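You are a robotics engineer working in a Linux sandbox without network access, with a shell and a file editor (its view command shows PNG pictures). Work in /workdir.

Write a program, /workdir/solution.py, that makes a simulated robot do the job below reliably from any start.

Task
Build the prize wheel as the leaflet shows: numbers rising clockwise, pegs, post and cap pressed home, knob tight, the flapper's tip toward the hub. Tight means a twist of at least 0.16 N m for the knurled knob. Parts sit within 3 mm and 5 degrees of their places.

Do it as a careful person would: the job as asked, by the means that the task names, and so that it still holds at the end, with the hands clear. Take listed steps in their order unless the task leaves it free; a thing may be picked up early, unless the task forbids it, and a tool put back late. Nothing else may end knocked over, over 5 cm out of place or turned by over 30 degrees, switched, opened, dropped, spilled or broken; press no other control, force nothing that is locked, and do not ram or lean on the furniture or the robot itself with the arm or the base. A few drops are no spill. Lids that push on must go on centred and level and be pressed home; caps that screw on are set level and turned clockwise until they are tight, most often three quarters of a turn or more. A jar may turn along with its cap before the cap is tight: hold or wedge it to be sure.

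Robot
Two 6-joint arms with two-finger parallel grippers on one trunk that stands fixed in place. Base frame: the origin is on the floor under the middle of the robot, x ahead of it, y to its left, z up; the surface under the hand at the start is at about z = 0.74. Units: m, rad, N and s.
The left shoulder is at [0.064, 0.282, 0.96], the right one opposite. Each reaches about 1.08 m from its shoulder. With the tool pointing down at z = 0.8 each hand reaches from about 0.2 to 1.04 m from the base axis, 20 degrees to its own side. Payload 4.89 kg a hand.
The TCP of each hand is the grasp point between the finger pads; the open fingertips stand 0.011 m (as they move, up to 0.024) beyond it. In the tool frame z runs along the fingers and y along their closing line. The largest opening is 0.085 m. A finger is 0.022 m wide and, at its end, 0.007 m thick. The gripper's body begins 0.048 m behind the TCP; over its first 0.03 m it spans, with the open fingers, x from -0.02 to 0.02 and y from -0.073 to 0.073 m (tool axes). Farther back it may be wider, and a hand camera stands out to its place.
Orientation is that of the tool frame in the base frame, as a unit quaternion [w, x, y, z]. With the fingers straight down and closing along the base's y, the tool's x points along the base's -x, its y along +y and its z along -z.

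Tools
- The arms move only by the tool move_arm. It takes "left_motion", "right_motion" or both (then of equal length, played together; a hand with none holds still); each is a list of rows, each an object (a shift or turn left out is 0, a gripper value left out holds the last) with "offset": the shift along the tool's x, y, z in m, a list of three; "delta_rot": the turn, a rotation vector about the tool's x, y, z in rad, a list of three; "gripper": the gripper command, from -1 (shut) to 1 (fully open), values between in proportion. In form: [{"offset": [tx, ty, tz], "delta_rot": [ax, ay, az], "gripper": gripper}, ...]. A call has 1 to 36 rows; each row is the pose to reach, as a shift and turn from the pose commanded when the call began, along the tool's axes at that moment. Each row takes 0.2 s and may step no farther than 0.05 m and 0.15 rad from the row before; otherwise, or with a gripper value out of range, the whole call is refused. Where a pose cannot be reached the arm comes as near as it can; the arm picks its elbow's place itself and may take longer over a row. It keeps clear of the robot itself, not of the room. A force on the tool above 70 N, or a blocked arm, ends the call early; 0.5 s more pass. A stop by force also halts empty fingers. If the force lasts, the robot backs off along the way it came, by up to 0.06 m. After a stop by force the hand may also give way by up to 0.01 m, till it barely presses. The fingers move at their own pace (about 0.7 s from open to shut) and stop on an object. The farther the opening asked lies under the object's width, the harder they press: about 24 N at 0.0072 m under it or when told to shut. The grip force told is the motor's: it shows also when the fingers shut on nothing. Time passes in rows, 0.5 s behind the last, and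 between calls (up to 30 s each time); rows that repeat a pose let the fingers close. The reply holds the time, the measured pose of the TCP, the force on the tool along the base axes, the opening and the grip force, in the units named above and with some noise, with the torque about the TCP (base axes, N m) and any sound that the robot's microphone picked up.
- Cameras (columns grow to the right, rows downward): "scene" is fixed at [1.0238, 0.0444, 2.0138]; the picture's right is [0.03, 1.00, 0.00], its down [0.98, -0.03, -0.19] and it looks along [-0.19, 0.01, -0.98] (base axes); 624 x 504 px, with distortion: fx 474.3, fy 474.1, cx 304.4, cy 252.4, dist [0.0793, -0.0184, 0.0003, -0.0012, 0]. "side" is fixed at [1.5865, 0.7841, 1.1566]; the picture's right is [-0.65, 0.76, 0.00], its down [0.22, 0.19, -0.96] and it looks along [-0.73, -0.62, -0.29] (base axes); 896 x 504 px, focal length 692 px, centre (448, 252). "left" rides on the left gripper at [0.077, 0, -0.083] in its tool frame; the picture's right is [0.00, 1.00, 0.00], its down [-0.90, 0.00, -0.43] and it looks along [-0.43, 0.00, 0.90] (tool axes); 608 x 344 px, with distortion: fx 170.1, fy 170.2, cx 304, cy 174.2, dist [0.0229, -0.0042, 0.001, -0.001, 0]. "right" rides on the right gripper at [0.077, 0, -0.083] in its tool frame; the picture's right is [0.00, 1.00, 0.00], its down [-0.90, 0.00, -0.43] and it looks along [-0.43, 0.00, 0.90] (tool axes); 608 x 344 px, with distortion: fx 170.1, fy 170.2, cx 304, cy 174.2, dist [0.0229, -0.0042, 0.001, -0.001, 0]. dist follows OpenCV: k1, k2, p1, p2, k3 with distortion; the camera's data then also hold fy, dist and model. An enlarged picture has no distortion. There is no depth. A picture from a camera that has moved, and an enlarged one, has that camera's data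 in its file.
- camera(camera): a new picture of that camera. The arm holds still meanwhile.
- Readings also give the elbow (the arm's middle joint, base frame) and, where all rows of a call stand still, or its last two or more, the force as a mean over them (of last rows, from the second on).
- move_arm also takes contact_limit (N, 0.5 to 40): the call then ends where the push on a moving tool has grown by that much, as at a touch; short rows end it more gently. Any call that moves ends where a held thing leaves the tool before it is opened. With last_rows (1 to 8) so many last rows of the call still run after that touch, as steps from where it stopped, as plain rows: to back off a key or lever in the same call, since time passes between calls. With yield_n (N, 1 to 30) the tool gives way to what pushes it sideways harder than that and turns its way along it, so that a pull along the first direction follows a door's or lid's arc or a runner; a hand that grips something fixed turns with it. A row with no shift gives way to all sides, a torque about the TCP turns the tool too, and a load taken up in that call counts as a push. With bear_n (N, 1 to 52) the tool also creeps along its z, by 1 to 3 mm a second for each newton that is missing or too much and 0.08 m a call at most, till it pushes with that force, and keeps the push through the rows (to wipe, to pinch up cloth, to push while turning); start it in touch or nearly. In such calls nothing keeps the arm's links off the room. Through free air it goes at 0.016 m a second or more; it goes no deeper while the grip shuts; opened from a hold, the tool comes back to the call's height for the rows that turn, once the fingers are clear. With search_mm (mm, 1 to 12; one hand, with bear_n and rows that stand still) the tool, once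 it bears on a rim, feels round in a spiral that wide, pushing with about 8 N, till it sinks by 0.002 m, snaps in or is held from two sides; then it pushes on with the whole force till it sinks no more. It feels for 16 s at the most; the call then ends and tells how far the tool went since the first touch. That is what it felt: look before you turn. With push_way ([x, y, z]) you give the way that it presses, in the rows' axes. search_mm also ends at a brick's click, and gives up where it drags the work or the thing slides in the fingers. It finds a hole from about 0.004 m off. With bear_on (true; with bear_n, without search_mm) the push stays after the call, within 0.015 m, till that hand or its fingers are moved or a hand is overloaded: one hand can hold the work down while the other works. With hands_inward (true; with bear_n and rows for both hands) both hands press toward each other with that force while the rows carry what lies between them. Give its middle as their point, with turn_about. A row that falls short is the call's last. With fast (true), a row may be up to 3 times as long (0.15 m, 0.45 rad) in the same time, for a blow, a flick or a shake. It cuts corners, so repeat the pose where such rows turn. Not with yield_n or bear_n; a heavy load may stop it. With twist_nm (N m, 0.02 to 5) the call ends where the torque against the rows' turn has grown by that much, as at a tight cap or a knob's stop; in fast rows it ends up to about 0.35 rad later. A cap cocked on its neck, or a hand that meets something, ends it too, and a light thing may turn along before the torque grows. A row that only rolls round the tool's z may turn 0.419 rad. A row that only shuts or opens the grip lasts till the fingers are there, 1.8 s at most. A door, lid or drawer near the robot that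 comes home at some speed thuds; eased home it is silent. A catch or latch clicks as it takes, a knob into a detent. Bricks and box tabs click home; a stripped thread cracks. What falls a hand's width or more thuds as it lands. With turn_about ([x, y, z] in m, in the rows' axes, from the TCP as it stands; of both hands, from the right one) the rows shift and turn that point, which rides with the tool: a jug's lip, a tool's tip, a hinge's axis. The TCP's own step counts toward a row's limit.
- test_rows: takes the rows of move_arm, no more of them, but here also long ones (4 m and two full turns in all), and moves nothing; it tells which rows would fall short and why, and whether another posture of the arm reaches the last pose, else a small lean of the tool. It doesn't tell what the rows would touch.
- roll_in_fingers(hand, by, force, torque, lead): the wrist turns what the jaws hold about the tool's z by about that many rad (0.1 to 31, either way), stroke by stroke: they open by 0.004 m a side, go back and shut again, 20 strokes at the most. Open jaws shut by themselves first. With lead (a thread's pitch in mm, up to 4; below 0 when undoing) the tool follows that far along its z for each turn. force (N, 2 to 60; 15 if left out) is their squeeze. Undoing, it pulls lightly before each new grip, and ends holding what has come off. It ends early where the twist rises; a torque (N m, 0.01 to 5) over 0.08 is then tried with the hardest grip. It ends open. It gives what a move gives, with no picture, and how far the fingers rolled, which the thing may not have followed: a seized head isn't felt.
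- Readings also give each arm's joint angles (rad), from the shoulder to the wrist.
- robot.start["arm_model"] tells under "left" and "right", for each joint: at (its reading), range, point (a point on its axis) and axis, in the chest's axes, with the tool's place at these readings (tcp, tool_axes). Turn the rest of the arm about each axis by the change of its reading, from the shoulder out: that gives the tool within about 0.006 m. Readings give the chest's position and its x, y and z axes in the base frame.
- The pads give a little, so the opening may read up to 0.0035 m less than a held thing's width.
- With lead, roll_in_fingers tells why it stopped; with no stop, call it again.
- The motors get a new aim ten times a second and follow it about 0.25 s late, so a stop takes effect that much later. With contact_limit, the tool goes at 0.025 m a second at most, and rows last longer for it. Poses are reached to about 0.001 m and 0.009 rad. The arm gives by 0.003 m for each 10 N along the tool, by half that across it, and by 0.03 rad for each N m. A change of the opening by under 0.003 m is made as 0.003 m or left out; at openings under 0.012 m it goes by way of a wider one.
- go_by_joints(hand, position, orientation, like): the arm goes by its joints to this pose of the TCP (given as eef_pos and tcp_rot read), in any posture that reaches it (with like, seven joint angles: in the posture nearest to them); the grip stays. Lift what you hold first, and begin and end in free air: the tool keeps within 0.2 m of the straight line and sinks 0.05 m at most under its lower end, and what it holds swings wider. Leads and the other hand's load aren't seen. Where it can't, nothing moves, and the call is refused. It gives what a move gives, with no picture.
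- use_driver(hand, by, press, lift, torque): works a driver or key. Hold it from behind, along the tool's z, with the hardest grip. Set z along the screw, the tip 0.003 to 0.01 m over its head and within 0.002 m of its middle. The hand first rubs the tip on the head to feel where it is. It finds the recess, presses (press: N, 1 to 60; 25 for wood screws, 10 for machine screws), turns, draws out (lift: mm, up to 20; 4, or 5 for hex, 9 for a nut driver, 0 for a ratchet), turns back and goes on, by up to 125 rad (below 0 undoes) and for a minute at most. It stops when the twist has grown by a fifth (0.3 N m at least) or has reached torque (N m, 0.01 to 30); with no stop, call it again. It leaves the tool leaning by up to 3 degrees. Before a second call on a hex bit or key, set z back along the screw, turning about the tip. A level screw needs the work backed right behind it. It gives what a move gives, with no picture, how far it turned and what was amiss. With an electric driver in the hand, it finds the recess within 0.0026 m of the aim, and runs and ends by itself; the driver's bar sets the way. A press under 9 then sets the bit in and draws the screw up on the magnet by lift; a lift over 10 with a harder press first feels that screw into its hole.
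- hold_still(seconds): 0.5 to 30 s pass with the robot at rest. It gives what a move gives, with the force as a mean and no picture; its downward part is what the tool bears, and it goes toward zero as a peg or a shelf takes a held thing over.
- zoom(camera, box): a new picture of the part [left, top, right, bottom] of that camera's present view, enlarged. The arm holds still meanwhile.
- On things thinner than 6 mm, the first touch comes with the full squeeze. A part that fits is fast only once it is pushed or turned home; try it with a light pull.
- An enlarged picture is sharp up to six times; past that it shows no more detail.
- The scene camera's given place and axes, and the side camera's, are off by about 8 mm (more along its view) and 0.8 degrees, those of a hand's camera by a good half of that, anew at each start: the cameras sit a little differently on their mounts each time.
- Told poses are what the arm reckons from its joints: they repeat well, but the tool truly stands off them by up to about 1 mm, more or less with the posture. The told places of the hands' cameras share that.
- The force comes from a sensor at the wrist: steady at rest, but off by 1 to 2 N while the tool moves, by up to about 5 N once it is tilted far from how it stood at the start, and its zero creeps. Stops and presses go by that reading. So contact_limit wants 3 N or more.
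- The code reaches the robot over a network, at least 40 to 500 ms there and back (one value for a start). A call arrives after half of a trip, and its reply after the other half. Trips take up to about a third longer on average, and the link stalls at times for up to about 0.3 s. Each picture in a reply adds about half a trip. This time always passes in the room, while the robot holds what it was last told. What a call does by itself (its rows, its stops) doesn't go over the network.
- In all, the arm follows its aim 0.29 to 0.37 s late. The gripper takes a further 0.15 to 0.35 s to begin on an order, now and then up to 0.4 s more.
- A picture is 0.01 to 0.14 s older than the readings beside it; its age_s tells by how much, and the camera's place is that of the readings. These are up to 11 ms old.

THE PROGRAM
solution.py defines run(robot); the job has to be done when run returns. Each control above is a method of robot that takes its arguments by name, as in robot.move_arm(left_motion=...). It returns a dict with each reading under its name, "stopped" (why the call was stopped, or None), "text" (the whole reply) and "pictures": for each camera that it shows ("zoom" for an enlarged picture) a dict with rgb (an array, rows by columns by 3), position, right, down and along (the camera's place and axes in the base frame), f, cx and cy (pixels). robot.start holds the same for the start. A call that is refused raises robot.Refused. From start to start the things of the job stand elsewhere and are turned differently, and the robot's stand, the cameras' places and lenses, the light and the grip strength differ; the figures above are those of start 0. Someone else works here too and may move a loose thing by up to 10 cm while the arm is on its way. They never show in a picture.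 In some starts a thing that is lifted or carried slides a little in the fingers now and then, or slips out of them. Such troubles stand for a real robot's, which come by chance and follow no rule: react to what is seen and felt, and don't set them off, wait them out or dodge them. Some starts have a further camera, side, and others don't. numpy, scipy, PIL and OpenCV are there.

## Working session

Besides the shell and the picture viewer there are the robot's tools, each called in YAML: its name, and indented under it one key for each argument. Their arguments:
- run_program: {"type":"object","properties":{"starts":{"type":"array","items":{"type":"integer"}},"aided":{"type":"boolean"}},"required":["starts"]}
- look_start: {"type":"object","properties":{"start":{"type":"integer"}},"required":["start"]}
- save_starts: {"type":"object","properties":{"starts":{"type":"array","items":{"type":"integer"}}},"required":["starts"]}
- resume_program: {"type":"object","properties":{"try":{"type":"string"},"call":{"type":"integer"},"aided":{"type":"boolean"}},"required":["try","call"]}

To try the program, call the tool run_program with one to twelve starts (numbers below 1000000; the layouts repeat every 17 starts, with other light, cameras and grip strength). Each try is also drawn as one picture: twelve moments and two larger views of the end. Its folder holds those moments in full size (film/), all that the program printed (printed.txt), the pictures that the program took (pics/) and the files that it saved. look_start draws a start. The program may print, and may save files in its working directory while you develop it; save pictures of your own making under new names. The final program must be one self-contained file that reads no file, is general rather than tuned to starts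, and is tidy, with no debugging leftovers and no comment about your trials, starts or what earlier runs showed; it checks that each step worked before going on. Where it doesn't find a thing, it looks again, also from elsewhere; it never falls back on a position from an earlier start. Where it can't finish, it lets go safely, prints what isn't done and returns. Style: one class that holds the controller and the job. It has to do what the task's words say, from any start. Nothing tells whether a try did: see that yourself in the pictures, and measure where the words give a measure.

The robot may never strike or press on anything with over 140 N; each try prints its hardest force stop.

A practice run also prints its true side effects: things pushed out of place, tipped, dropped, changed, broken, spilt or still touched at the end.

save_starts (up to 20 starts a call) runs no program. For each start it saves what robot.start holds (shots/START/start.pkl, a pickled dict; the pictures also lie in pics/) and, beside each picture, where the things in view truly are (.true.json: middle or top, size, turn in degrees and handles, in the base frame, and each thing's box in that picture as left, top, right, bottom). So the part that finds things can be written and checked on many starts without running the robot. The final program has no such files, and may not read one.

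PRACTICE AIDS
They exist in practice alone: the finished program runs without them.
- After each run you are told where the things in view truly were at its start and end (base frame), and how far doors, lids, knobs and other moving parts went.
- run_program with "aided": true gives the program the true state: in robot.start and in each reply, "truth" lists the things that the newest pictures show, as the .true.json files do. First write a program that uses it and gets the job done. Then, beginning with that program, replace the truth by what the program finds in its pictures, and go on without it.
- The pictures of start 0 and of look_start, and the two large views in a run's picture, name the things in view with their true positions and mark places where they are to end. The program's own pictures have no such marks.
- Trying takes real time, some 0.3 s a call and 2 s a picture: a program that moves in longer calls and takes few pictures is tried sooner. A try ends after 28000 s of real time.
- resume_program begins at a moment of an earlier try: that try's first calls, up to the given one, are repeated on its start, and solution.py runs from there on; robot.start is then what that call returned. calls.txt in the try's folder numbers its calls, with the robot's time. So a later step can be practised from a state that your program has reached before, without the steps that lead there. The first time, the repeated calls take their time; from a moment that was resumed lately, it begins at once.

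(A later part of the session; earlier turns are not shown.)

```bash
cd /workdir && cat src/i_job.py
```

```text
    # ------------------------------------------------------------ handling

    def opening(self, hand, tool, width, solids):
        """The widest useful opening around a part for which the fingers have room."""
        for spare in np.array([20, 14, 10, 8]) * MM:
            if self.room(hand, tool[None], hand_spheres(width + spare), solids).min() > 2.5 * MM:
                return width + spare
        return width + 6 * MM

    @staticmethod
    def alike(name, T, like):
        """Of the poses that are all the same as T for a round part, the one nearest to like."""
        return T @ turn(z=heading(inverse(T) @ like)) if KINDS[name].turns == 1 or name in PEGS else T

    def lift(self, hand, height=HOVER):
        self.relax(hand)
        self.go(hand, shift(z=height) @ self.tool(hand), pace=0.5)

    def descend(self, hand, tool, width, name):
        """Brings the open fingers down around a thing."""
        over = max(s.corners[:, 2].max() for s in self.things[name].solids) - tool[2, 3] + fingertip(width)
        self.go(hand, shift(z=max(over, 10 * MM) + 6 * MM) @ tool, width)
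        self.slide(hand, tool, contact_limit=6)
        self.note("at grasp", twist_between(tool, self.tool(hand)) / MM, self.force(hand))
        if self.tool(hand)[2, 3] > tool[2, 3] + 2.5 * MM:
            raise Trouble(f"the fingers met something at the {name}")
        self.relax(hand)

    def take(self, move):
        """Looks at a part from above, grips it and lifts it. Returns False if it lies otherwise than planned."""
        hand, name, hold, sort = move.hand, move.name, move.hold, self.things[move.name].sort
        self.travel(hand, shift(z=HOVER + sort.rest[2, 3]) @ move.part @ hold.tool, hold.span + 20 * MM)
        self.measure(hand, name)
        part = self.alike(name, self.things[name].T, move.part)
        tool, solids = part @ hold.tool, self.solids([name])
        if norm(twist_between(move.part, part)[3:]) > 0.5 or np.isinf(self.effort(hand, tool[None], hold.span + 6 * MM, solids)):
            return False
        self.descend(hand, tool, self.opening(hand, tool, hold.span, solids), name)
        self.grip(hand, 0)
        self.note("grip", self.width(hand), hold.width, self.force(hand))
        if not hold.width - 4 * MM < self.width(hand) < hold.span + 2 * MM:
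            self.ghosts.append(part[:3, 3])
            raise Trouble(f"the fingers missed the {name}")
        grip = inverse(self.tool(hand)) @ tool @ inverse(hold.square)
        grip[1, 3] = inverse(hold.square)[1, 3]
        self.held = Record(hand=hand, name=name, grip=grip, width=hold.width, rest=sort.rest)
        if self.fitted("wheel"):
            self.draw_out(hand)
        self.lift(hand)
        return True

    def draw_out(self, hand):
        """Draws the held part out from under the wheel, if it reaches under its rim."""
        points = carry(self.tool(hand), self.load_spheres()[:, :3]) - self.things["wheel"].T[:3, 3]
        depth = KINDS["wheel"].radius + 3 * MM - norm(points[points[:, 2] < 0, :2]).min(initial=1)
        if depth > 0:
            self.lift(hand, 5 * MM)
            self.go(hand, shift(*1.2 * depth * unit(points.mean(0)[:2])) @ self.tool(hand), pace=0.5)

    def let_go(self):
        """Opens the fingers and lifts them off."""
        hand, name = self.held.hand, self.held.name
        self.relax(hand)
        self.held = None
        self.grip(hand, self.opening(hand, self.tool(hand), self.width(hand) + 1.5 * MM, self.solids([name])))
        self.lift(hand)

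    def height_over(self, place):
        return self.things[self.held.name].T[2, 3] - place[2, 3]

    def set_down(self, place):
        """Lays the held part on a free place of the table."""
        hand, name, planned = self.held.hand, self.held.name, place @ inverse(self.held.grip)
        self.travel(hand, shift(z=25 * MM) @ planned)
        self.slide(hand, shift(z=-6 * MM) @ planned, contact_limit=4)
        self.note("laid", name, self.height_over(place) / MM)
        self.let_go()
        self.set_thing(name, place)

    def lay_aside(self):
        """Lays the held part down wherever the hand can do so best."""
        hand, name = self.held.hand, self.held.name
        places = np.vstack([shift(*spot, TABLE) @ spins(12) @ self.held.rest for spot in self.free_spots(name)])
        costs = self.effort(hand, places @ inverse(self.held.grip), self.held.width + 8 * MM, self.solids([name]))
        self.set_down(places[costs.argmin()])

    def bear(self, hand, force, tools=None, **options):
        """Bears straight down with a force, in one place or along a way."""
        self.move(hand, tools or [self.tool(hand)] * 6, bear_n=force, push_way=(-self.tool(hand)[2, :3]).tolist(), **options)

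    def drag(self, move):
        """Pulls a part over the table with the shut fingertips."""
        hand, name, before = move.hand, move.name, self.middle(move.name)
        self.travel(hand, shift(z=HOVER) @ move.tool, OPEN / 2)
        self.measure(hand, name)
        tool = shift(*self.middle(name) - before) @ move.tool
        self.go(hand, shift(z=CLOSE) @ tool, 0)
        if not self.slide(hand, shift(z=-5 * MM) @ tool, contact_limit=4):
            raise Trouble(f"the fingertips missed the {name}")
        self.bear(hand, 4)
        self.bear(hand, 4, list(self.line(self.tool(hand), move.step @ self.tool(hand))[::2]))
        self.set_thing(name, move.step @ self.things[name].T)
        self.lift(hand)
        self.survey()

    def goal_for(self, place, planned):
        """The tool's pose that brings the held part to a place, near to the planned pose of the tool."""
        return self.alike(self.held.name, place, planned @ self.held.grip) @ inverse(self.held.grip)

    def rocked(self, name, place):
        """A peg's place as it leans when the wheel rocks under the push on its rim."""
        if name not in PEGS:
            return place
        axis = np.cross(UP, unit((place - self.things["wheel"].T)[:3, 3]))
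        return nudged(place @ shift(z=10 * MM), np.r_[0, 0, 0, axis * 2 * DEG]) @ shift(z=-10 * MM)

    def insert(self, place, planned, search):
        """Lowers the held part into a place, with a last look at it just before it can meet a rim.
        Returns whether it went in."""
        hand, name, fitting = self.held.hand, self.held.name, FITTINGS[self.held.name]
        self.slide(hand, shift(z=fitting.entry + 8 * MM) @ self.goal_for(place, planned), contact_limit=5)
        self.measure_load()
        goal = self.goal_for(place, planned)
        if not self.possible(hand, goal, self.held.width, self.solids([name])):
            raise Trouble(f"the {name} has slid too far in the fingers")
        over, end = shift(z=fitting.entry + 5 * MM) @ goal, shift(z=fitting.lowest) @ goal
        self.follow(hand, [*self.line(self.tool(hand), over), *self.line(over, end)], contact_limit=5)
        self.note("down", name, self.height_over(place) / MM, self.force(hand), twist_between(goal, self.tool(hand)) / MM)
        if search and self.height_over(place) > fitting.within:
            self.bear(hand, 8, search_mm=4)
            self.relax(hand)
            self.slide(hand, shift(z=min(fitting.lowest - self.height_over(place), 0)) @ self.tool(hand), contact_limit=5)
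            self.note("searched", name, self.height_over(place) / MM, self.force(hand), twist_between(goal, self.tool(hand)) / MM)
        return -6.5 * MM < self.height_over(place) < fitting.within

    def fit(self, move):
        """Brings the held part into its seat, lets it go and checks it there."""
        hand, name, host = move.hand, move.name, SEATS[move.name][0]
        eye = (move.seat @ move.hold.tool @ self.mount[hand])[2, 3] - move.seat[2, 3]
        above = shift(z=max(FITTINGS[name].entry + 30 * MM, 75 * MM - eye))
        self.focus = name
        self.home.discard(name)
        for attempt in range(3):
            self.travel(hand, above @ self.things[host].T @ move.seat @ move.hold.tool)
            self.measure_seat(hand, name)
            place = self.things[host].T @ move.seat
            if self.insert(self.rocked(name, place), place @ move.hold.tool, attempt > 0):
                self.let_go()
                seat = self.alike(name, move.seat, np.eye(4))
                self.set_thing(name, self.things[host].T @ seat, seat)
                self.inspect(hand, name)
                return
            self.lift(hand, above[2, 3] - self.height_over(place))
        raise Trouble(f"the {name} doesn't go into its seat")

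    def handiest(self, name, tools, width, angles=(0,)):
        """Of the tool's poses in a fitted thing's frame, the one that serves best while the thing, or the
        wheel that carries it, turns by the angles. Returns the effort, the hand and the pose."""
        T = self.things[name].T
        axle = self.things["wheel"].T if name in PEGS else T
        ways = np.array([axle @ turn(z=angle) @ inverse(axle) @ T for angle in angles])[:, None] @ tools
        options = []
        for hand in HANDS:
            joints = self.joints_for(hand, ways)
            costs = self.effort(hand, ways.reshape(-1, 4, 4), width, self.solids([name, *PEGS])).reshape(len(ways), -1).max(0)
            costs += 0.1 * np.abs(joints[0] - self.joints_for(hand, self.tool(hand))).sum(1)
            costs[(np.abs(np.diff(joints[..., 5], axis=0)) > 1).any(0)] = np.inf
            options.append((costs.min(), hand, tools[costs.argmin()]))
        return min(options, key=lambda option: option[0])

    def reach_for(self, name, tools, width, angles=(0,)):
        """Brings the handier hand over a fitted thing. Returns it and its best pose in the thing's frame."""
        cost, hand, tool = self.handiest(name, tools, width, angles)
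        if np.isinf(cost):
            raise Trouble(f"no hand can get at the {name}")
        above = shift(z=40 * MM) @ self.things[name].T @ tool
        self.travel(hand, above, width)
        self.inspect(hand, name)
        self.travel(hand, above, width)
        return hand, tool

    def spin(self, name, angle):
        """Turns the wheel on its axle or the flapper on its pin."""
        handle = HANDLES[name if name == "flapper" else "peg" if self.fitted("cover") else "hub"]
        shares, width = np.linspace(0, 1, int(abs(angle) / (8 * DEG)) + 2), handle.width + 8 * MM
        goal = self.things[name].T @ turn(z=angle)
        hand, tool = self.reach_for(name, handle.tools, width, angle * shares)
        start = self.things[name].T
        angle += wrap(heading(inverse(start) @ goal) - angle)
        self.descend(hand, start @ tool, width, name)
        self.grip(hand, handle.width - 3 * MM)
        self.follow(hand, [start @ turn(z=angle * share) @ tool for share in shares], pace=0.7)
        self.note("turned", self.force(hand), self.reading[hand + "_ft_torque"])
        self.grip(hand, width)
        self.move_thing(name, start @ turn(z=angle))
        self.lift(hand)
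        self.inspect(hand, name)

    def tighten(self):
        """Screws the knob down till it is tight."""
        handle = HANDLES["knob"]
        hand, tool = self.reach_for("knob", handle.tools, handle.width + 8 * MM, span(0.9, 0.45))
        tool = self.things["knob"].T @ tool
        self.slide(hand, shift(z=28 * MM) @ tool)
        for _ in range(6):
            self.slide(hand, tool, contact_limit=6)
            reply = self.call("roll_in_fingers", hand=hand, by=17, lead=THREAD_LEAD, torque=TIGHT, force=30)
            self.note("rolled", twist_between(tool, self.tool(hand)) / MM, self.force(hand))
            if reply["stopped"]:
                self.lift(hand)
                return
        raise Trouble("the knob doesn't get tight")

    def secure(self, name):
        """Presses or screws a part home. It is home once it snaps, or if it ends low enough under the fingertips."""
        tops = ROUND @ shift(z=KINDS[name].corners[:, 2].max()) @ DOWN @ shift(z=-fingertip(0))
        if name == "knob":
            self.tighten()
        elif name in PEGS and self.handiest(name, tops, 0)[0] > 2 * TURN_COST:
            angles = np.array([-90, -60, -30, 30, 60, 90]) * DEG
            self.spin("wheel", min(angles, key=lambda angle: self.handiest(name, tops, 0, [angle])[0] + 0.1 * abs(angle)))
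        hand, tool = self.reach_for(name, tops, 0)
        tool, self.focus = self.things[name].T @ tool, name
        self.go(hand, shift(z=14 * MM) @ tool)
        if not self.slide(hand, shift(z=-10 * MM) @ tool, contact_limit=5):
            self.forget(name)
            raise Trouble(f"the fingertips missed the {name}")
        self.note("touched", name, twist_between(tool, self.tool(hand)) / MM, self.force(hand))
        for force, reach in [(6, 0)] if name == "knob" else PUSHES:
            self.move(hand, [shift(*self.force(hand) * GIVE * (1, 1, 0)) @ self.tool(hand)])
            strokes = [shift(*reach * at) @ self.tool(hand) for at in WIGGLE if reach]
            self.bear(hand, force, [self.tool(hand)] * 3 + strokes + [self.tool(hand)] * 3)
            self.note("pressed", name, force, name in self.home, twist_between(tool, self.tool(hand)) / MM, self.force(hand))
            if name in self.home:
                break
        if self.tool(hand)[2, 3] - tool[2, 3] < FITTINGS[name].home:
            self.home.add(name)
        self.lift(hand, 40 * MM)
        self.inspect(hand, name)
        if name not in self.home:
            raise Trouble(f"the {name} doesn't go home")

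    # ------------------------------------------------------------ the job

    def advance(self, names):
        """Makes the next move toward fitting the easiest of some alike parts."""
        if self.missing(names) == names:
            raise Trouble(f"the {names[0]} isn't to be seen")
        move = self.choose([name for name in names if name in self.things])
        self.note("plan", move)
        if hasattr(move, "step"):
            self.drag(move)
        elif getattr(move, "turn", 0):
            self.spin("wheel", move.turn)
        elif not self.take(move):
            return
        elif hasattr(move, "place"):
            self.set_down(move.place)
        else:
            self.fit(move)

    def turn_due(self, name):
        """How far the wheel has to turn for its blue segment to face the post, or the flapper for its tip
        to face the hub."""
        T, goal = (self.things[SEGMENTS[4]].T, 0) if name == "wheel" else (self.things[name].T, np.pi)
        return wrap(goal - heading(inverse(self.things["base"].T) @ T))

    def undone(self):
        return [name for name in sum(STEPS, []) if not self.fitted(name) or not (FITTINGS[name].home is None or name in self.home)]

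    def due(self):
        """The parts that the leaflet's first open step still asks for."""
        return next(filter(None, ([name for name in names if name in self.undone()] for names in STEPS)), [])

    def next_move(self):
        """Does the next thing of the leaflet's first open step."""
        if self.table is None:
            self.get_bearings()
        if self.due() == ["cover"]:
            self.review(SEGMENTS)
        due = self.due()
        loose = [name for name in due if not self.fitted(name)]
        if self.fitted("flapper") and abs(self.turn_due("flapper")) > 2.5 * DEG:
            self.spin("flapper", self.turn_due("flapper"))
        elif loose in (["cover"], ["flapper"]) and abs(self.turn_due("wheel")) > 5 * DEG:
            self.spin("wheel", np.clip(self.turn_due("wheel"), -120 * DEG, 120 * DEG))
        elif loose:
            self.advance(loose)
        else:
            self.secure(due[0])
        if due and not self.due():
            self.review(["flapper"])

    def finished(self):
        return not self.undone() and abs(self.turn_due("flapper")) <= 2.5 * DEG

    def clear_hands(self):
        """Gets the hands empty and away from all things."""
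        for hand in HANDS:
            if self.tool(hand)[2, 3] < TABLE + 0.14:
                if not self.held and self.reading[hand + "_finger_force"] > 2:
                    self.grip(hand, self.width(hand) + 8 * MM)
                self.relax(hand)
                self.go(hand, self.arm_at(hand, self.column(hand, self.tool(hand), TABLE + 0.15))[0], pace=0.5)
        if self.held:
            self.lay_aside()
        self.park()

    def build(self):
        """Works through the leaflet. After a setback it clears the hands and takes stock."""
        self.rise()
        troubled, moves, fewest = False, 0, np.inf
        while not self.finished() and self.doubt < MOST_SETBACKS and moves < MOST_MOVES:
            try:
                if troubled:
                    self.clear_hands()
                    if self.table is not None:
                        self.survey()
                troubled, moves = False, moves + 1
                self.checkpoint()
                self.next_move()
            except Trouble as trouble:
                print(f"Setback: {trouble}.")
                troubled, self.doubt = True, self.doubt + 1
            left = len(self.undone()) + sum(not self.fitted(name) for name in SEATS)
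            if left < fewest:
                self.doubt, self.ghosts, moves, fewest = 0, [], 0, left
        try:
            self.clear_hands()
        except Trouble as trouble:
            print(f"The hands aren't clear: {trouble}.")
        print("The prize wheel is built." if self.finished() else f"Not done: {', '.join(self.undone()) or 'aiming the flapper'}.")


def run(robot):
    WheelBuilder(robot).build()
```

```bash
cd /workdir && cat src/a_head.py src/b_kit.py
```

```text
"""Builds the prize wheel of the leaflet with two arms.

The scene camera charts the table, and the hand cameras measure each part and its seat by fitting
known outlines to their pictures. A planner chooses hand, grasp and way. Each part is looked at in
the hand, felt into its seat and checked there before the next step begins.
"""
from types import SimpleNamespace as Record

import cv2
import numpy as np
from scipy.spatial import ConvexHull
from scipy.spatial.transform import Rotation

MM = 0.001
DEG = np.pi / 180
UP = np.array([0.0, 0.0, 1.0])
TABLE = 0.74
HANDS = ("left", "right")


# ---------------------------------------------------------------- rigid poses (4 x 4)

def pose(place=(0, 0, 0), axes=np.eye(3)):
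    T = np.eye(4)
    T[:3, :3], T[:3, 3] = axes, place
    return T


def shift(x=0.0, y=0.0, z=0.0):
    return pose((x, y, z))


def turn(x=0.0, y=0.0, z=0.0):
    return pose(axes=cv2.Rodrigues(np.array([x, y, z], float))[0])


def inverse(T):
    return pose(-T[:3, :3].T @ T[:3, 3], T[:3, :3].T)


def carry(T, points):
    return points @ T[:3, :3].T + T[:3, 3]


def rotvec(T):
    return Rotation.from_matrix(T[..., :3, :3]).as_rotvec()


def nudged(T, twist):
    """T shifted by twist[:3] and turned about its own origin by twist[3:], in outer axes."""
    return pose(T[:3, 3] + twist[:3], turn(*twist[3:])[:3, :3] @ T[:3, :3])


def twist_between(A, B):
    return np.r_[B[:3, 3] - A[:3, 3], rotvec(B @ inverse(A))]


def heading(T):
    return float(np.arctan2(T[1, 0], T[0, 0]))


def wrap(angle, period=2 * np.pi):
    return (angle + period / 2) % period - period / 2


def norm(v):
    return np.linalg.norm(v, axis=-1)


def unit(v):
    return v / np.maximum(norm(v), 1e-12)[..., None]


def polar(radius, angle):
    return np.stack([radius * np.cos(angle), radius * np.sin(angle)], -1)


def spins(count):
    return np.array([turn(z=2 * np.pi * k / count) for k in range(count)])


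def grid(*axes):
    return np.stack(np.meshgrid(*axes, indexing="ij"), -1).reshape(-1, len(axes)).astype(float)


def span(reach, step):
    return np.arange(-round(reach / step), round(reach / step) + 1) * step


# ---------------------------------------------------------------- shapes (measures in mm)
# A shape holds edge samples (point, tangent, the normals of the two faces, whether the edge
# shows also where it is no outline), the cones whose outline depends on the view, and convex
# solids.

def bevels(fineness):
    """Directions to all sides."""
    ways = grid(*[span(fineness, 1)] * 3)
    return unit(ways[np.abs(ways).max(1) == fineness])


def solid(corners, fineness=1):
    """A convex solid as its bounding planes. Those that cut its edges tell the room around it better."""
    normals = np.unique(np.vstack([ConvexHull(corners).equations[:, :3], bevels(fineness)]).round(6), axis=0)
    return Record(corners=corners, normals=normals, offsets=(corners @ normals.T).max(0))


def placed(solids, T):
    return [Record(corners=carry(T, s.corners), normals=s.normals @ T[:3, :3].T,
                   offsets=s.offsets + s.normals @ T[:3, :3].T @ T[:3, 3]) for s in solids]


def shape(edges=(), cones=(), solids=()):
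    return Record(edges=np.vstack([np.zeros((0, 13)), *edges]), cones=list(cones), solids=list(solids))


def joined(*shapes):
    return shape([s.edges for s in shapes], [c for s in shapes for c in s.cones],
                 [b for s in shapes for b in s.solids])


def moved(body, T):
    """An upright shape, shifted and turned about the vertical."""
    vectors = [body.edges[:, k:k + 3] @ T[:3, :3].T for k in (3, 6, 9)]
    cones = [np.r_[carry(T, np.r_[c[:2], 0])[:2], c[2:] + (0, T[2, 3], 0, T[2, 3])] for c in body.cones]
    return shape([np.c_[carry(T, body.edges[:, :3]), *vectors, body.edges[:, 12]]], cones, placed(body.solids, T))


def circle(radius, z, at, below=(0, 1), above=(0, 1), crisp=True):
    count = 12 * int(np.clip(2 + radius // 5.3, 2, 14))
    out = np.c_[polar(1, np.arange(count) * 2 * np.pi / count), np.zeros(count)]
    faces = [out * n[0] + UP * n[1] for n in (below, above)]
    return np.c_[(out * radius + [*at, z]) * MM, np.cross(UP, out), *faces, np.full(count, crisp)]


def ring(radius, z, at=(0, 0), face=1):
    """A hole's mouth or a painted line, on a face that looks up or down."""
    return shape([circle(radius, z, at, (0, face), (0, face))])


def lathe(profile, at=(0, 0), crisp=()):
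    """A convex body of revolution; the profile lists (radius, z) from the bottom up."""
    profile = np.array(profile, float)
    steps = np.diff(profile, axis=0)
    normals = [(0, -1), *unit(np.c_[steps[:, 1], -steps[:, 0]]), (0, 1)]
    edges = [circle(r, z, at, normals[k], normals[k + 1], k in crisp) for k, (r, z) in enumerate(profile)]
    cones = [np.r_[at, profile[k], profile[k + 1]] * MM for k in range(len(steps)) if steps[k, 1] > 0.9]
    rim = polar(1, np.arange(24) * np.pi / 12)
    widest = np.flatnonzero(profile[:, 0] == profile[:, 0].max())[-1]
    rings = (profile[widest, 0], profile[0, 1]), profile[widest], profile[-1]
    if profile[0, 0] < profile[widest, 0] - 0.1:
        rings = profile[0], *rings[1:]
    return shape(edges, cones, [solid(np.vstack([np.c_[rim * r + at, np.full(24, z)] for r, z in rings]) * MM)])


def prism(outline, low, high, spacing=2.0, crisp=True):
    """A convex, anticlockwise outline drawn up from low to high."""
    outline = np.array(outline, float)
    edges = []
    for a, b in zip(outline, np.roll(outline, -1, 0)):
        count = int(norm(b - a) / spacing + 0.77) or 1
        points = a + np.outer((np.arange(count) + 0.5) / count, b - a)
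        along = np.r_[unit(b - a), 0]
        for z, face, shows in ((low, -UP, False), (high, UP, crisp)):
            rest = np.r_[along, np.cross(along, UP), face, shows]
            edges.append(np.c_[points * MM, np.full(count, z * MM), np.tile(rest, (count, 1))])
    for before, a, b in zip(np.roll(outline, 1, 0), outline, np.roll(outline, -1, 0)):
        faces = [np.cross(np.r_[unit(d), 0], UP) for d in (a - before, b - a)]
        if faces[0] @ faces[1] < 0.9:
            edges += [np.r_[np.r_[a, z] * MM, UP, *faces, 0] for z in np.linspace(low, high, 6)[1:-1]]
    corners = [np.r_[p, z] for p in outline for z in (low, high)]
    return shape(edges, solids=[solid(np.array(corners) * MM)])


def block(x, y, z, spacing=2.0, crisp=True):
    return prism([(x[0], y[0]), (x[1], y[0]), (x[1], y[1]), (x[0], y[1])], *z, spacing, crisp)


def hidden(solids, points, eye, margin=0.3 * MM):
    """Which points have one of the solids between them and the eye."""
    out = np.zeros(len(points), bool)
    rays = eye - points
    for s in solids:
        beyond = s.normals @ eye > s.offsets - margin
        room = s.offsets - margin - points @ s.normals.T
        near = np.flatnonzero(~(room[:, beyond] < 0).any(1))
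        rate = rays[near] @ s.normals.T
        t = room[near] / np.where(np.abs(rate) < 1e-12, 1e-12, rate)
        out[near] |= np.where(rate < 0, t, 0).max(1) < np.where(rate >= 0, t, 1).min(1)
    return out


def gaps(solids, centres, radii, most):
    """The free room between each sphere and the solids, up to most."""
    out = np.full(len(centres), most)
    low, high = ((centres + sign * (radii + most)[:, None]).T.copy() for sign in (-1, 1))
    for s in solids:
        near = np.flatnonzero(low[2] < s.corners[:, 2].max())
        for k in (0, 1):
            near = near[(low[k, near] < s.corners[:, k].max()) & (high[k, near] > s.corners[:, k].min())]
        out[near] = np.minimum(out[near], (centres[near] @ s.normals.T - s.offsets).max(1) - radii[near])
    return out


def outline_of(body, eye):
    """Points and tangents of the edges that a shape shows to an eye in its frame."""
    e = body.edges
    first, second = (((eye - e[:, :3]) * e[:, k:k + 3]).sum(1) > 0 for k in (6, 9))
    rows = [e[(first != second) | (first & (e[:, 12] > 0)), :6]]
    for x, y, r0, z0, r1, z1 in body.cones:
        away = eye[:2] - (x, y)
        cosine = (r0 + (r1 - r0) / (z1 - z0) * (eye[2] - z0)) / max(norm(away), 1e-9)
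        if abs(cosine) < 1:
            count = int((z1 - z0) / (1.3 * MM)) + 1
            for angle in np.arctan2(away[1], away[0]) + np.array([-1, 1]) * np.arccos(cosine):
                a, b = (np.r_[polar(r, angle) + (x, y), z] for r, z in ((r0, z0), (r1, z1)))
                points = a + np.outer((np.arange(count) + 0.5) / count, b - a)
                rows.append(np.c_[points, np.tile(unit(b - a), (count, 1))])
    rows = np.vstack(rows)
    rows = rows[~hidden(body.solids, rows[:, :3], eye)]
    return rows[:, :3], rows[:, 3:]


# ---------------------------------------------------------------- the robot

MIRROR = dict(left=np.array([1, -1, 1]), right=np.ones(3))  # the left arm is the right one's mirror image
SHOULDER = np.array([0.06, -0.42, 0.96])
UPPER_ARM, FOREARM, WRIST_ASIDE, WRIST_LINK, HAND_LENGTH = 0.425, 0.392, 0.134, 0.1, 0.242
JOINT_LIMITS = np.array([(-1.6, 1.6), (-0.7, 1.85), (0.22, 2.6), (-1.25, 1.25), (0.4, 2.74), (-3.0, 3.0)]).T
DOWN = pose(axes=np.diag([-1.0, 1.0, -1.0]))
PARKED = {hand: shift(*MIRROR[hand] * (0.42, -0.45, 1.12)) @ DOWN for hand in HANDS}
# Spheres along upper arm, elbow, forearm and wrist: shares of the two long limbs, the offset to the
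# inner side, the share of the wrist's link, and the radius with a margin.
ARM_SPHERES = np.array([*[(k, 0, 0.138, 0, 0.074) for k in np.linspace(0.45, 1, 10)],
                        *[(1, 0, k, 0, 0.064 + 0.07 * k) for k in (0.03, 0.065, 0.1)],
                        *[(1, k, 0.007, 0, 0.05) for k in np.linspace(0.1, 0.9, 9)], (1, 1, 0, 0, 0.072),
                        *[(1, 1, k, 0, 0.055) for k in (-0.025, 0.05, 0.09)],
                        *[(1, 1, 0.134, k, 0.055) for k in (-0.25, 0.1, 0.5, 1.1)]])
HOVER, CLOSE, WAY_ROOM = 50 * MM, 14 * MM, 20 * MM
TURN_COST, STAGE_COST, DRAG_COST, GRAZE_COST = 1.0, 2.5, 5.0, 6.0
ROW_SHIFT, ROW_TURN = 40 * MM, 0.12
GIVE = np.array([0.15, 0.15, 0.3]) * MM  # of the arm, for each newton
OPEN, PAD_HALF = 85.2 * MM, 11 * MM
GROUND = placed(block((-2000, 2000), (-2000, 2000), (-99, 0), 999).solids, shift(z=TABLE))
HAND = block((-22, 22), (-75, 75), (-85, 25)).solids + block((-60, 100), (-50, 50), (-300, -80)).solids
# What each arm has to keep clear of: the bench, and the other arm with its parked hand.
BODY = {hand: block((-300, 180), (-600, 600), (0, 800), 999).solids + block((-200, 170), across, (800, 1450), 999).solids
        + placed(HAND, PARKED[other]) + placed(HAND, shift(z=-0.12) @ PARKED[other])
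        for hand, other, across in (("left", "right", (-550, -180)), ("right", "left", (180, 550)))}


def fingertip(width):
    """How far the fingers reach beyond the TCP at this opening."""
    return (np.sqrt(57.15 ** 2 - (width / MM / 2 - 6.3) ** 2) - 33.3) * MM


def hand_spheres(width):
    """Spheres (x, y, z, radius) that fill the hand; all but the fingers' hold a margin."""
    y, tip = width / MM / 2, fingertip(width) / MM
    side = [(x, y + 3.3, tip - 3.3 - back, 3.3) for x in (-7.7, -2.6, 2.6, 7.7) for back in (0, 5, 10, 16, 23, 30)]
    side += [(x, y + 8.3, tip - back, 5) for x in (-2.5, 2.5) for back in (11, 18, 26, 34)]
    side += [(x, y + out, tip - back, 12) for x in (-6, 6) for out, back in ((9, 47), (23, 54))]
    side += [(0, y / 2 + 16, tip - 65, 24), (0, y / 2 + 30, tip - 72, 24), (0, 50, -80, 28), (0, 14, -70, 25),
             (-38, 14, -102, 27), (83, 14, -101, 26)]
    middle = [(55, 0, -112, 24), (0, 0, -112, 48), *[(0, 0, -back, 50) for back in (150, 190, 230, 270)]]
    return np.vstack([side, np.array(side) * (1, -1, 1, 1), middle]) * MM


def fingers(width):
    """Solids around the fingers, which hide things from the hand's camera."""
    y, tip = width / MM / 2, fingertip(width) / MM
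    parts = ((12, [(y - 0.8, tip + 1), (y + 8, tip + 1), (y + 15, tip - 6), (y + 15, tip - 40), (y - 0.8, tip - 40)]),
             (21, [(y - 3, tip - 36), (y + 30, tip - 40), (76, -70), (0, -70), (0, -47)]))
    return [solid(np.array([(x, side * y, z) for x in (-half, half) for y, z in outline]) * MM)
            for side in (-1, 1) for half, outline in parts]


# ---------------------------------------------------------------- the kit (measures in mm)

SOCKET, PEG_CIRCLE, SEGMENT_CIRCLE, POST_IN_RACK = 142, 109.4, 73, 112
HOLES = polar(PEG_CIRCLE, np.arange(6) * 60 * DEG)

BASE = joined(lathe([(94, 0), (95, 1), (95, 10), (94.4, 11.4), (93, 12)]),
              block((80, 130), (-17.4, 17.4), (0, 12.3), crisp=False),
              lathe([(18, 0), (18, 21), (17, 22)], (SOCKET, 0)), ring(4.3, 22, (SOCKET, 0)),
              shape(solids=lathe([(92, 12), (30, 22)]).solids),
              lathe([(5, 22), (5, 72)]), lathe([(4.2, 72), (4.2, 82.5), (3, 84)]))
BEARING = joined(lathe([(23.4, 0), (24, 0.6), (24, 9.2), (23.2, 10)]), ring(23.2, 10), ring(6.7, 10))
WHEEL = joined(lathe([(118, 0), (118, 12)], crisp=(1,)), lathe([(19, 12), (19, 23.2), (18.2, 24)]),
               ring(5.8, 24))
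MOUTHS = joined(*[ring(3.1, 12, at) for at in HOLES])
RIBS = shape([moved(block((42, 98), (-1.4, 1.4), (12, 14.5), 3.0, False), spin).edges for spin in spins(6)])
SEGMENT = prism(np.vstack([polar(98.5, np.linspace(-28.8, 28.8, 13) * DEG), [(45.8, 24), (45.8, -24)]])
                - (SEGMENT_CIRCLE, 0), 0, 11.4)
PEG = joined(lathe([(1.8, 0), (3, 1.5), (3, 10)]), lathe([(5, 10), (5, 34.3), (3.7, 36)]))
COVER = joined(lathe([(55, 0), (55, 4.2), (54.4, 4.8)]), ring(47, 4.8), ring(50, 4.8),
               lathe([(19.8, 4.8), (19.8, 15.2), (19, 16)]), ring(5.8, 16))
KNOB = joined(lathe([(15.3, 0), (16.3, 1), (16.3, 11.5), (14.4, 14.7), (7.2, 17)]), ring(4.6, 0, face=-1))
POST = joined(lathe([(2.6, -14), (4, -12.5), (4, 0)]), lathe([(8, 0), (8, 35)], crisp=(1,)),
              lathe([(3.5, 35), (3.5, 51), (2.2, 53)]))
FLAPPER = joined(lathe([(9.8, 0), (10.5, 0.8), (10.5, 9.3), (9.8, 10)]), ring(3.9, 10),
                 prism([(5, -8.3), (39.6, -1), (39.6, 1), (5, 8.3)], 0, 10, 1.3, False))
CAP = lathe([(8.3, 0), (9, 0.7), (9, 12), (4.9, 15.7)])
RACK = block((-133, 133), (-15, 15), (0, 15))
LEAN = turn(y=61 * DEG)
LEAFLET = shape([block((-308, 0), (-210, 210), (-2, 0), 5.0).edges], solids=[
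    solid(np.array([(x, y, z) for x, z in ((0, 0), (-308, 0), (-118, -212)) for y in (-210, 210)]) * MM, 3)])

# Brightness, red over green and green over blue, as log ratios to the bare table: middle and spread.
COLOURS = dict(
    red=((-0.95, 1.35, 0.1), (0.7, 0.65, 0.45)), yellow=((-0.42, 0.14, 1.65), (0.35, 0.15, 0.65)),
    green=((-0.86, -1.45, 0.4), (0.45, 0.65, 0.3)), white=((0.33, -0.05, -0.1), (0.2, 0.07, 0.08)),
    blue=((-0.7, -1.15, -0.77), (0.45, 0.55, 0.35)), orange=((-0.6, 0.6, 1.25), (0.45, 0.2, 0.7)),
    wood=((-0.3, 0.165, 0.45), (0.6, 0.1, 0.3)), brass=((-0.7, 0.16, 1.05), (1.2, 0.2, 0.72)),
    steel=((-0.45, -0.13, -0.19), (1.1, 0.11, 0.12)), black=((-1.35, -0.07, -0.15), (0.8, 0.28, 0.38)),
    enamel=((-1.05, -0.58, 0.0), (0.75, 0.48, 0.22)), teak=((-0.7, 0.22, 0.13), (0.9, 0.14, 0.22)),
    rubber=((-1.4, -0.19, -0.29), (0.85, 0.22, 0.24)))


def grasps(width, low, angles=(0,), tilts=(0, 12, 24, 35, 45), at=(0, 0), askew=0, pad=-8):
    """Tool poses over a resting part. The closing line is level, at one of the angles to the part's
    y; the tool leans about it by a tilt, either way, and the pads end low above the part's foot.
    Leaning pads touch it that far from their middle. Fingers that come askew need a wider span and
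    turn the part square as they close."""
    tip, out = fingertip(width * MM), []
    for angle, tilt in grid(angles, np.union1d(tilts, np.negative(tilts))) * DEG:
        tool = turn(z=angle) @ DOWN @ turn(y=tilt)
        touch = carry(tool, np.array([pad * MM * np.clip(tilt / (15 * DEG), -1, 1), 0, tip - 3 * MM]))
        lowest = carry(tool, np.array([(side * PAD_HALF, 0, tip) for side in (-1, 1)]))[:, 2].min()
        there, tool = shift(*np.array(at) * MM), shift(*-touch[:2], low * MM - lowest) @ tool
        out.append(Record(tool=there @ turn(z=askew * DEG) @ tool, square=there @ tool, width=width * MM, tilt=tilt,
                          span=width * MM + 2 * PAD_HALF * abs(askew) * DEG, rough=False))
    return out


def kind(body, colour, turns=1, holds=(), rough=(), rest=np.eye(4), pulls=range(0, 360, 15), righted=None):
    """A sort of thing. It rests on the table in the pose rest, and turns headings tell it apart.
    The rough grasps only serve to get it out of a tight place, and so do a fingertip's pulls, in these
    directions. A part that is upside down has to be laid down righted before it can be fitted."""
    corners = np.vstack([s.corners for s in body.solids])
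    holds = [Record(**{**vars(hold), "tool": inverse(rest) @ hold.tool, "square": inverse(rest) @ hold.square, "rough": k > 0})
             for k, some in enumerate((holds, rough)) for hold in some]
    return Record(body=body, colour=colour, turns=turns, holds=holds, rest=rest, pulls=np.array(pulls) * DEG,
                  lying=abs(rest[2, 2]) < 0.1, righted=righted, corners=corners, radius=norm(carry(rest, corners)[:, :2]).max())


def tipped(height, angle, middle):
    """How a part rests that is tipped by an angle, with a point of its axis at a height."""
    return shift(z=height * MM) @ turn(y=angle * DEG) @ shift(z=-middle * MM)


PEG_HOLDS = grasps(10, 0.8, (0, 180), (0, 15, 25, 35, 45), (9, 0)) + grasps(10, 0.8, (0, 180), (0, 20), (-2, 0)) \
    + [hold for y in (-7, 0, 7) for hold in grasps(36, 1, (90, 270), (0,), (-2, y))] \
    + grasps(36, 0.8, (90, 270), (20, 40), (-2, 0))
PEG_ROUGH = [hold for x in (-3, 4, 11) for askew in (-32, -16, 16, 32)
             for hold in grasps(10, 0.8, (0, 180), (0, 15, 30, 45), (x, 0), askew)] \
    + [hold for x in (-12, 18) for askew in (-20, 0, 20) for hold in grasps(10, 0.8, (0, 180), (0,), (x, 0), askew)] \
    + [hold for x in (-8, 12) for askew in (-22, 0, 22) for hold in grasps(10, 0.8, (0, 180), (40,), (x, 0), askew)]
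SEGMENTS = [f"segment {k + 1}" for k in range(6)]
PEGS = [f"peg {k + 1}" for k in range(6)]
MAST = ["post", "flapper", "cap"]
KINDS = dict(
    base=kind(BASE, "enamel", 24),
    wheel=kind(WHEEL, "wood", 1, grasps(38, 14)),
    rack=kind(RACK, "teak", 72),
    leaflet=kind(LEAFLET, None, 48, rest=LEAN),
    cover=kind(COVER, "black", 1, grasps(39.6, 6.8)),
    **{name: kind(SEGMENT, colour, 36, grasps(52.7, 5.5, (90, 270), at=(-0.9, 0)))
       for name, colour in zip(SEGMENTS, ("red", "yellow", "green", "white", "blue", "orange"))},
    post=kind(POST, "steel", 1, grasps(16, 12, tilts=(0, 12, 24)), pulls=()),
    bearing=kind(BEARING, "steel", 1, grasps(48, 1.8), grasps(48, 0.8, tilts=(38, 48), pad=4)),
    knob=kind(KNOB, "brass", 1, grasps(32.6, 3.5), grasps(32.6, 0.8, tilts=(38, 48), pad=9)),
    flapper=kind(FLAPPER, "red", 24, grasps(21, 1.8, (0, 180))),
    cap=kind(CAP, "rubber", 1, grasps(18, 2.5), grasps(18, 0.8, tilts=(38, 48), pad=9), pulls=()),
    **dict.fromkeys(PEGS, kind(PEG, "brass", 24, PEG_HOLDS, PEG_ROUGH, tipped(5, 90, 20), pulls=())))
# The other ways in which a part may come to rest when it has fallen.
FALLEN = dict(
    post=[kind(POST, "steel", 24, grasps(16, 1, (0, 180), (0, 25, 35, 45), (6, 0)),
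               [hold for x in (-10, 8) for askew in (-25, 0, 25) for hold in grasps(16, 1, (0, 180), (0, 35), (x, 0), askew)],
               tipped(8, 90, 20), pulls=())],
    knob=[kind(KNOB, "brass", 24, grasps(32.6, 6, (0, 180), (0, 45), (9, 0)), rest=tipped(16.3, 90, 8), pulls=()),
          kind(KNOB, "brass", 1, grasps(32.6, 1, tilts=(45,), pad=0), rest=tipped(0, 180, 17), righted=tipped(16.3, 90, 8))],
    flapper=[kind(FLAPPER, "red", 24, rest=shift(-14 * MM, 5 * MM, 10.5 * MM) @ turn(y=13.8 * DEG) @ turn(x=90 * DEG), pulls=(90, 270))],
    cap=[kind(CAP, "rubber", 24, grasps(18, 1, (0, 180), (0, 35, 45), (5, 0)), rest=tipped(9, 90, 8), pulls=()),
         kind(CAP, "rubber", 24, grasps(18, 1, (0, 180), (25, 35), (-1, 0), pad=0), rest=tipped(9, 139, 8), pulls=(), righted=tipped(9, 90, 8)),
         kind(CAP, "rubber", 1, grasps(18, 1, tilts=(45,), pad=3), rest=tipped(0, 180, 15.7), pulls=(), righted=tipped(9, 90, 8))])

# Where each part belongs: on which thing, and the poses in its frame that would do.
ROUND = spins(24)
SEATS = dict(
    bearing=("base", shift(z=22 * MM) @ ROUND),
    wheel=("base", shift(z=32 * MM) @ ROUND),
    cover=("base", shift(z=56 * MM) @ ROUND),
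    knob=("base", shift(z=72 * MM) @ ROUND),
    post=("base", shift(SOCKET * MM, 0, 21.5 * MM) @ ROUND),
    flapper=("post", np.array([shift(z=35 * MM) @ turn(z=np.pi)])),
    cap=("post", shift(z=45 * MM) @ ROUND),
    **dict.fromkeys(SEGMENTS, ("wheel", turn(z=30 * DEG) @ spins(6) @ shift(SEGMENT_CIRCLE * MM, 0, 12 * MM))),
    **dict.fromkeys(PEGS, ("wheel", np.vstack([shift(*at * MM, 2 * MM) @ ROUND for at in HOLES]))))
# Heights over each part's seat: where it first meets a rim, under which it has gone in, to which the hand
# lowers it at most, and under which a pushing fingertip shows it to be home, if it is pressed or screwed there.
FITTINGS = {name: Record(entry=entry * MM, within=within * MM, lowest=lowest * MM, home=home and home * MM)
            for names, entry, within, lowest, home in (
                (["bearing"], 62, 4, -8, None), (["wheel"], 52, 4, -8, None), (SEGMENTS, 4, 2.2, -8, None),
                (PEGS, 10, 6.3, -8, -2.8), (["cover"], 28, 4, -8, None), (["knob"], 12, 10.8, -8, 6),
                (["post"], 14, 6, -8, 1), (["flapper"], 18, 5, -8, None), (["cap"], 8, 5, 3, 1)) for name in names}
THREAD_LEAD, TIGHT, WHEEL_PLAY = 1.25, 0.24, 0.7 * MM
# The pushes that a part gets till it is home: the force, and the reach of a wiggle that frees it if it is cocked.
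WIGGLE = polar(np.sin(np.arange(30) * 36 * DEG), np.arange(30) * 6 * DEG)
PUSHES = [(12, 0), (20, 0), (24, 1.2 * MM), (30, 1.7 * MM), (36, 2 * MM)]
# Grasps for turning the things that are fitted, each with the alike poses that it may be taken in.
HANDLES = {name: Record(width=holds[0].width, tools=np.vstack([poses @ hold.tool for hold in holds])) for name, poses, holds in (
    ("hub", ROUND, grasps(38, 18, tilts=(0,))), ("peg", spins(6), grasps(10, 26, (0, 180), (0,), (PEG_CIRCLE, 0))),
    ("knob", ROUND, grasps(32.6, 5.5, tilts=(0,))), ("flapper", spins(2), grasps(21, 1.8, tilts=(0, 12))))}
# How a part may have moved between the pads, in the tool's axes: how unlikely that is, the twists
# to try, and the likely rest of the twist.
ASIDE = span(1 * MM, 0.5 * MM)
SLIPS = [(doubt, twists, np.c_[[x * MM, 0.5 * MM, z * MM, 0.003, swing, 0.02]]) for doubt, twists, x, z, swing in (
    (0.0, grid(span(2.1 * MM, 0.5 * MM), ASIDE) @ [(0.78, 0, 0.62, 0, 0, 0), (0, 1, 0, 0, 0, 0)], 0.5, 0.2, 0.003),
    (0.03, grid(span(10 * MM, 0.7 * MM), ASIDE, *[[0]] * 4), 2, 0.2, 0.003),
    (0.06, grid([0], ASIDE, span(10 * MM, 0.7 * MM), [0], [0], [0]), 0.2, 2, 0.003),
    (0.18, grid(span(10 * MM, 1 * MM), [0], span(9 * MM, 1.5 * MM), [0], span(0.24, 0.06), [0]), 2, 2, 0.05))]
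STEPS = [["bearing"], ["wheel"], *[[name] for name in SEGMENTS], PEGS, ["cover"], ["knob"], ["post"], ["flapper"], ["cap"]]
MOST_SETBACKS, MOST_MOVES = 10, 40  # for one part
SKIRT = lathe([(118, -32), (118, 0)]).solids + lathe([(103, 12), (103, 16)]).solids
BUILT = lathe([(121, 0), (121, 46)]).solids + lathe([(116, 46), (116, 72)]).solids

# ---------------------------------------------------------------- pictures

COLOUR_PLANES = np.array([[0.25, 0.25, 0.25], [0.9, -0.9, 0], [0.5, 0.5, -1.0]], np.float32)
TONE_PLANES = np.array([[1 / 3, 1 / 3, 1 / 3], [1, -1, 0], [0, 1, -1]], np.float32)
DARK, GAMMA, EDGE_FLOOR, PIXEL_SHIFT = 14, 1.5, 0.012, -0.5
CELL, CHART_CORNER, CHART_SIZE, CHART_LEVEL = 2 * MM, np.array([0.1, -0.85]), (600, 850), TABLE + 9 * MM
```

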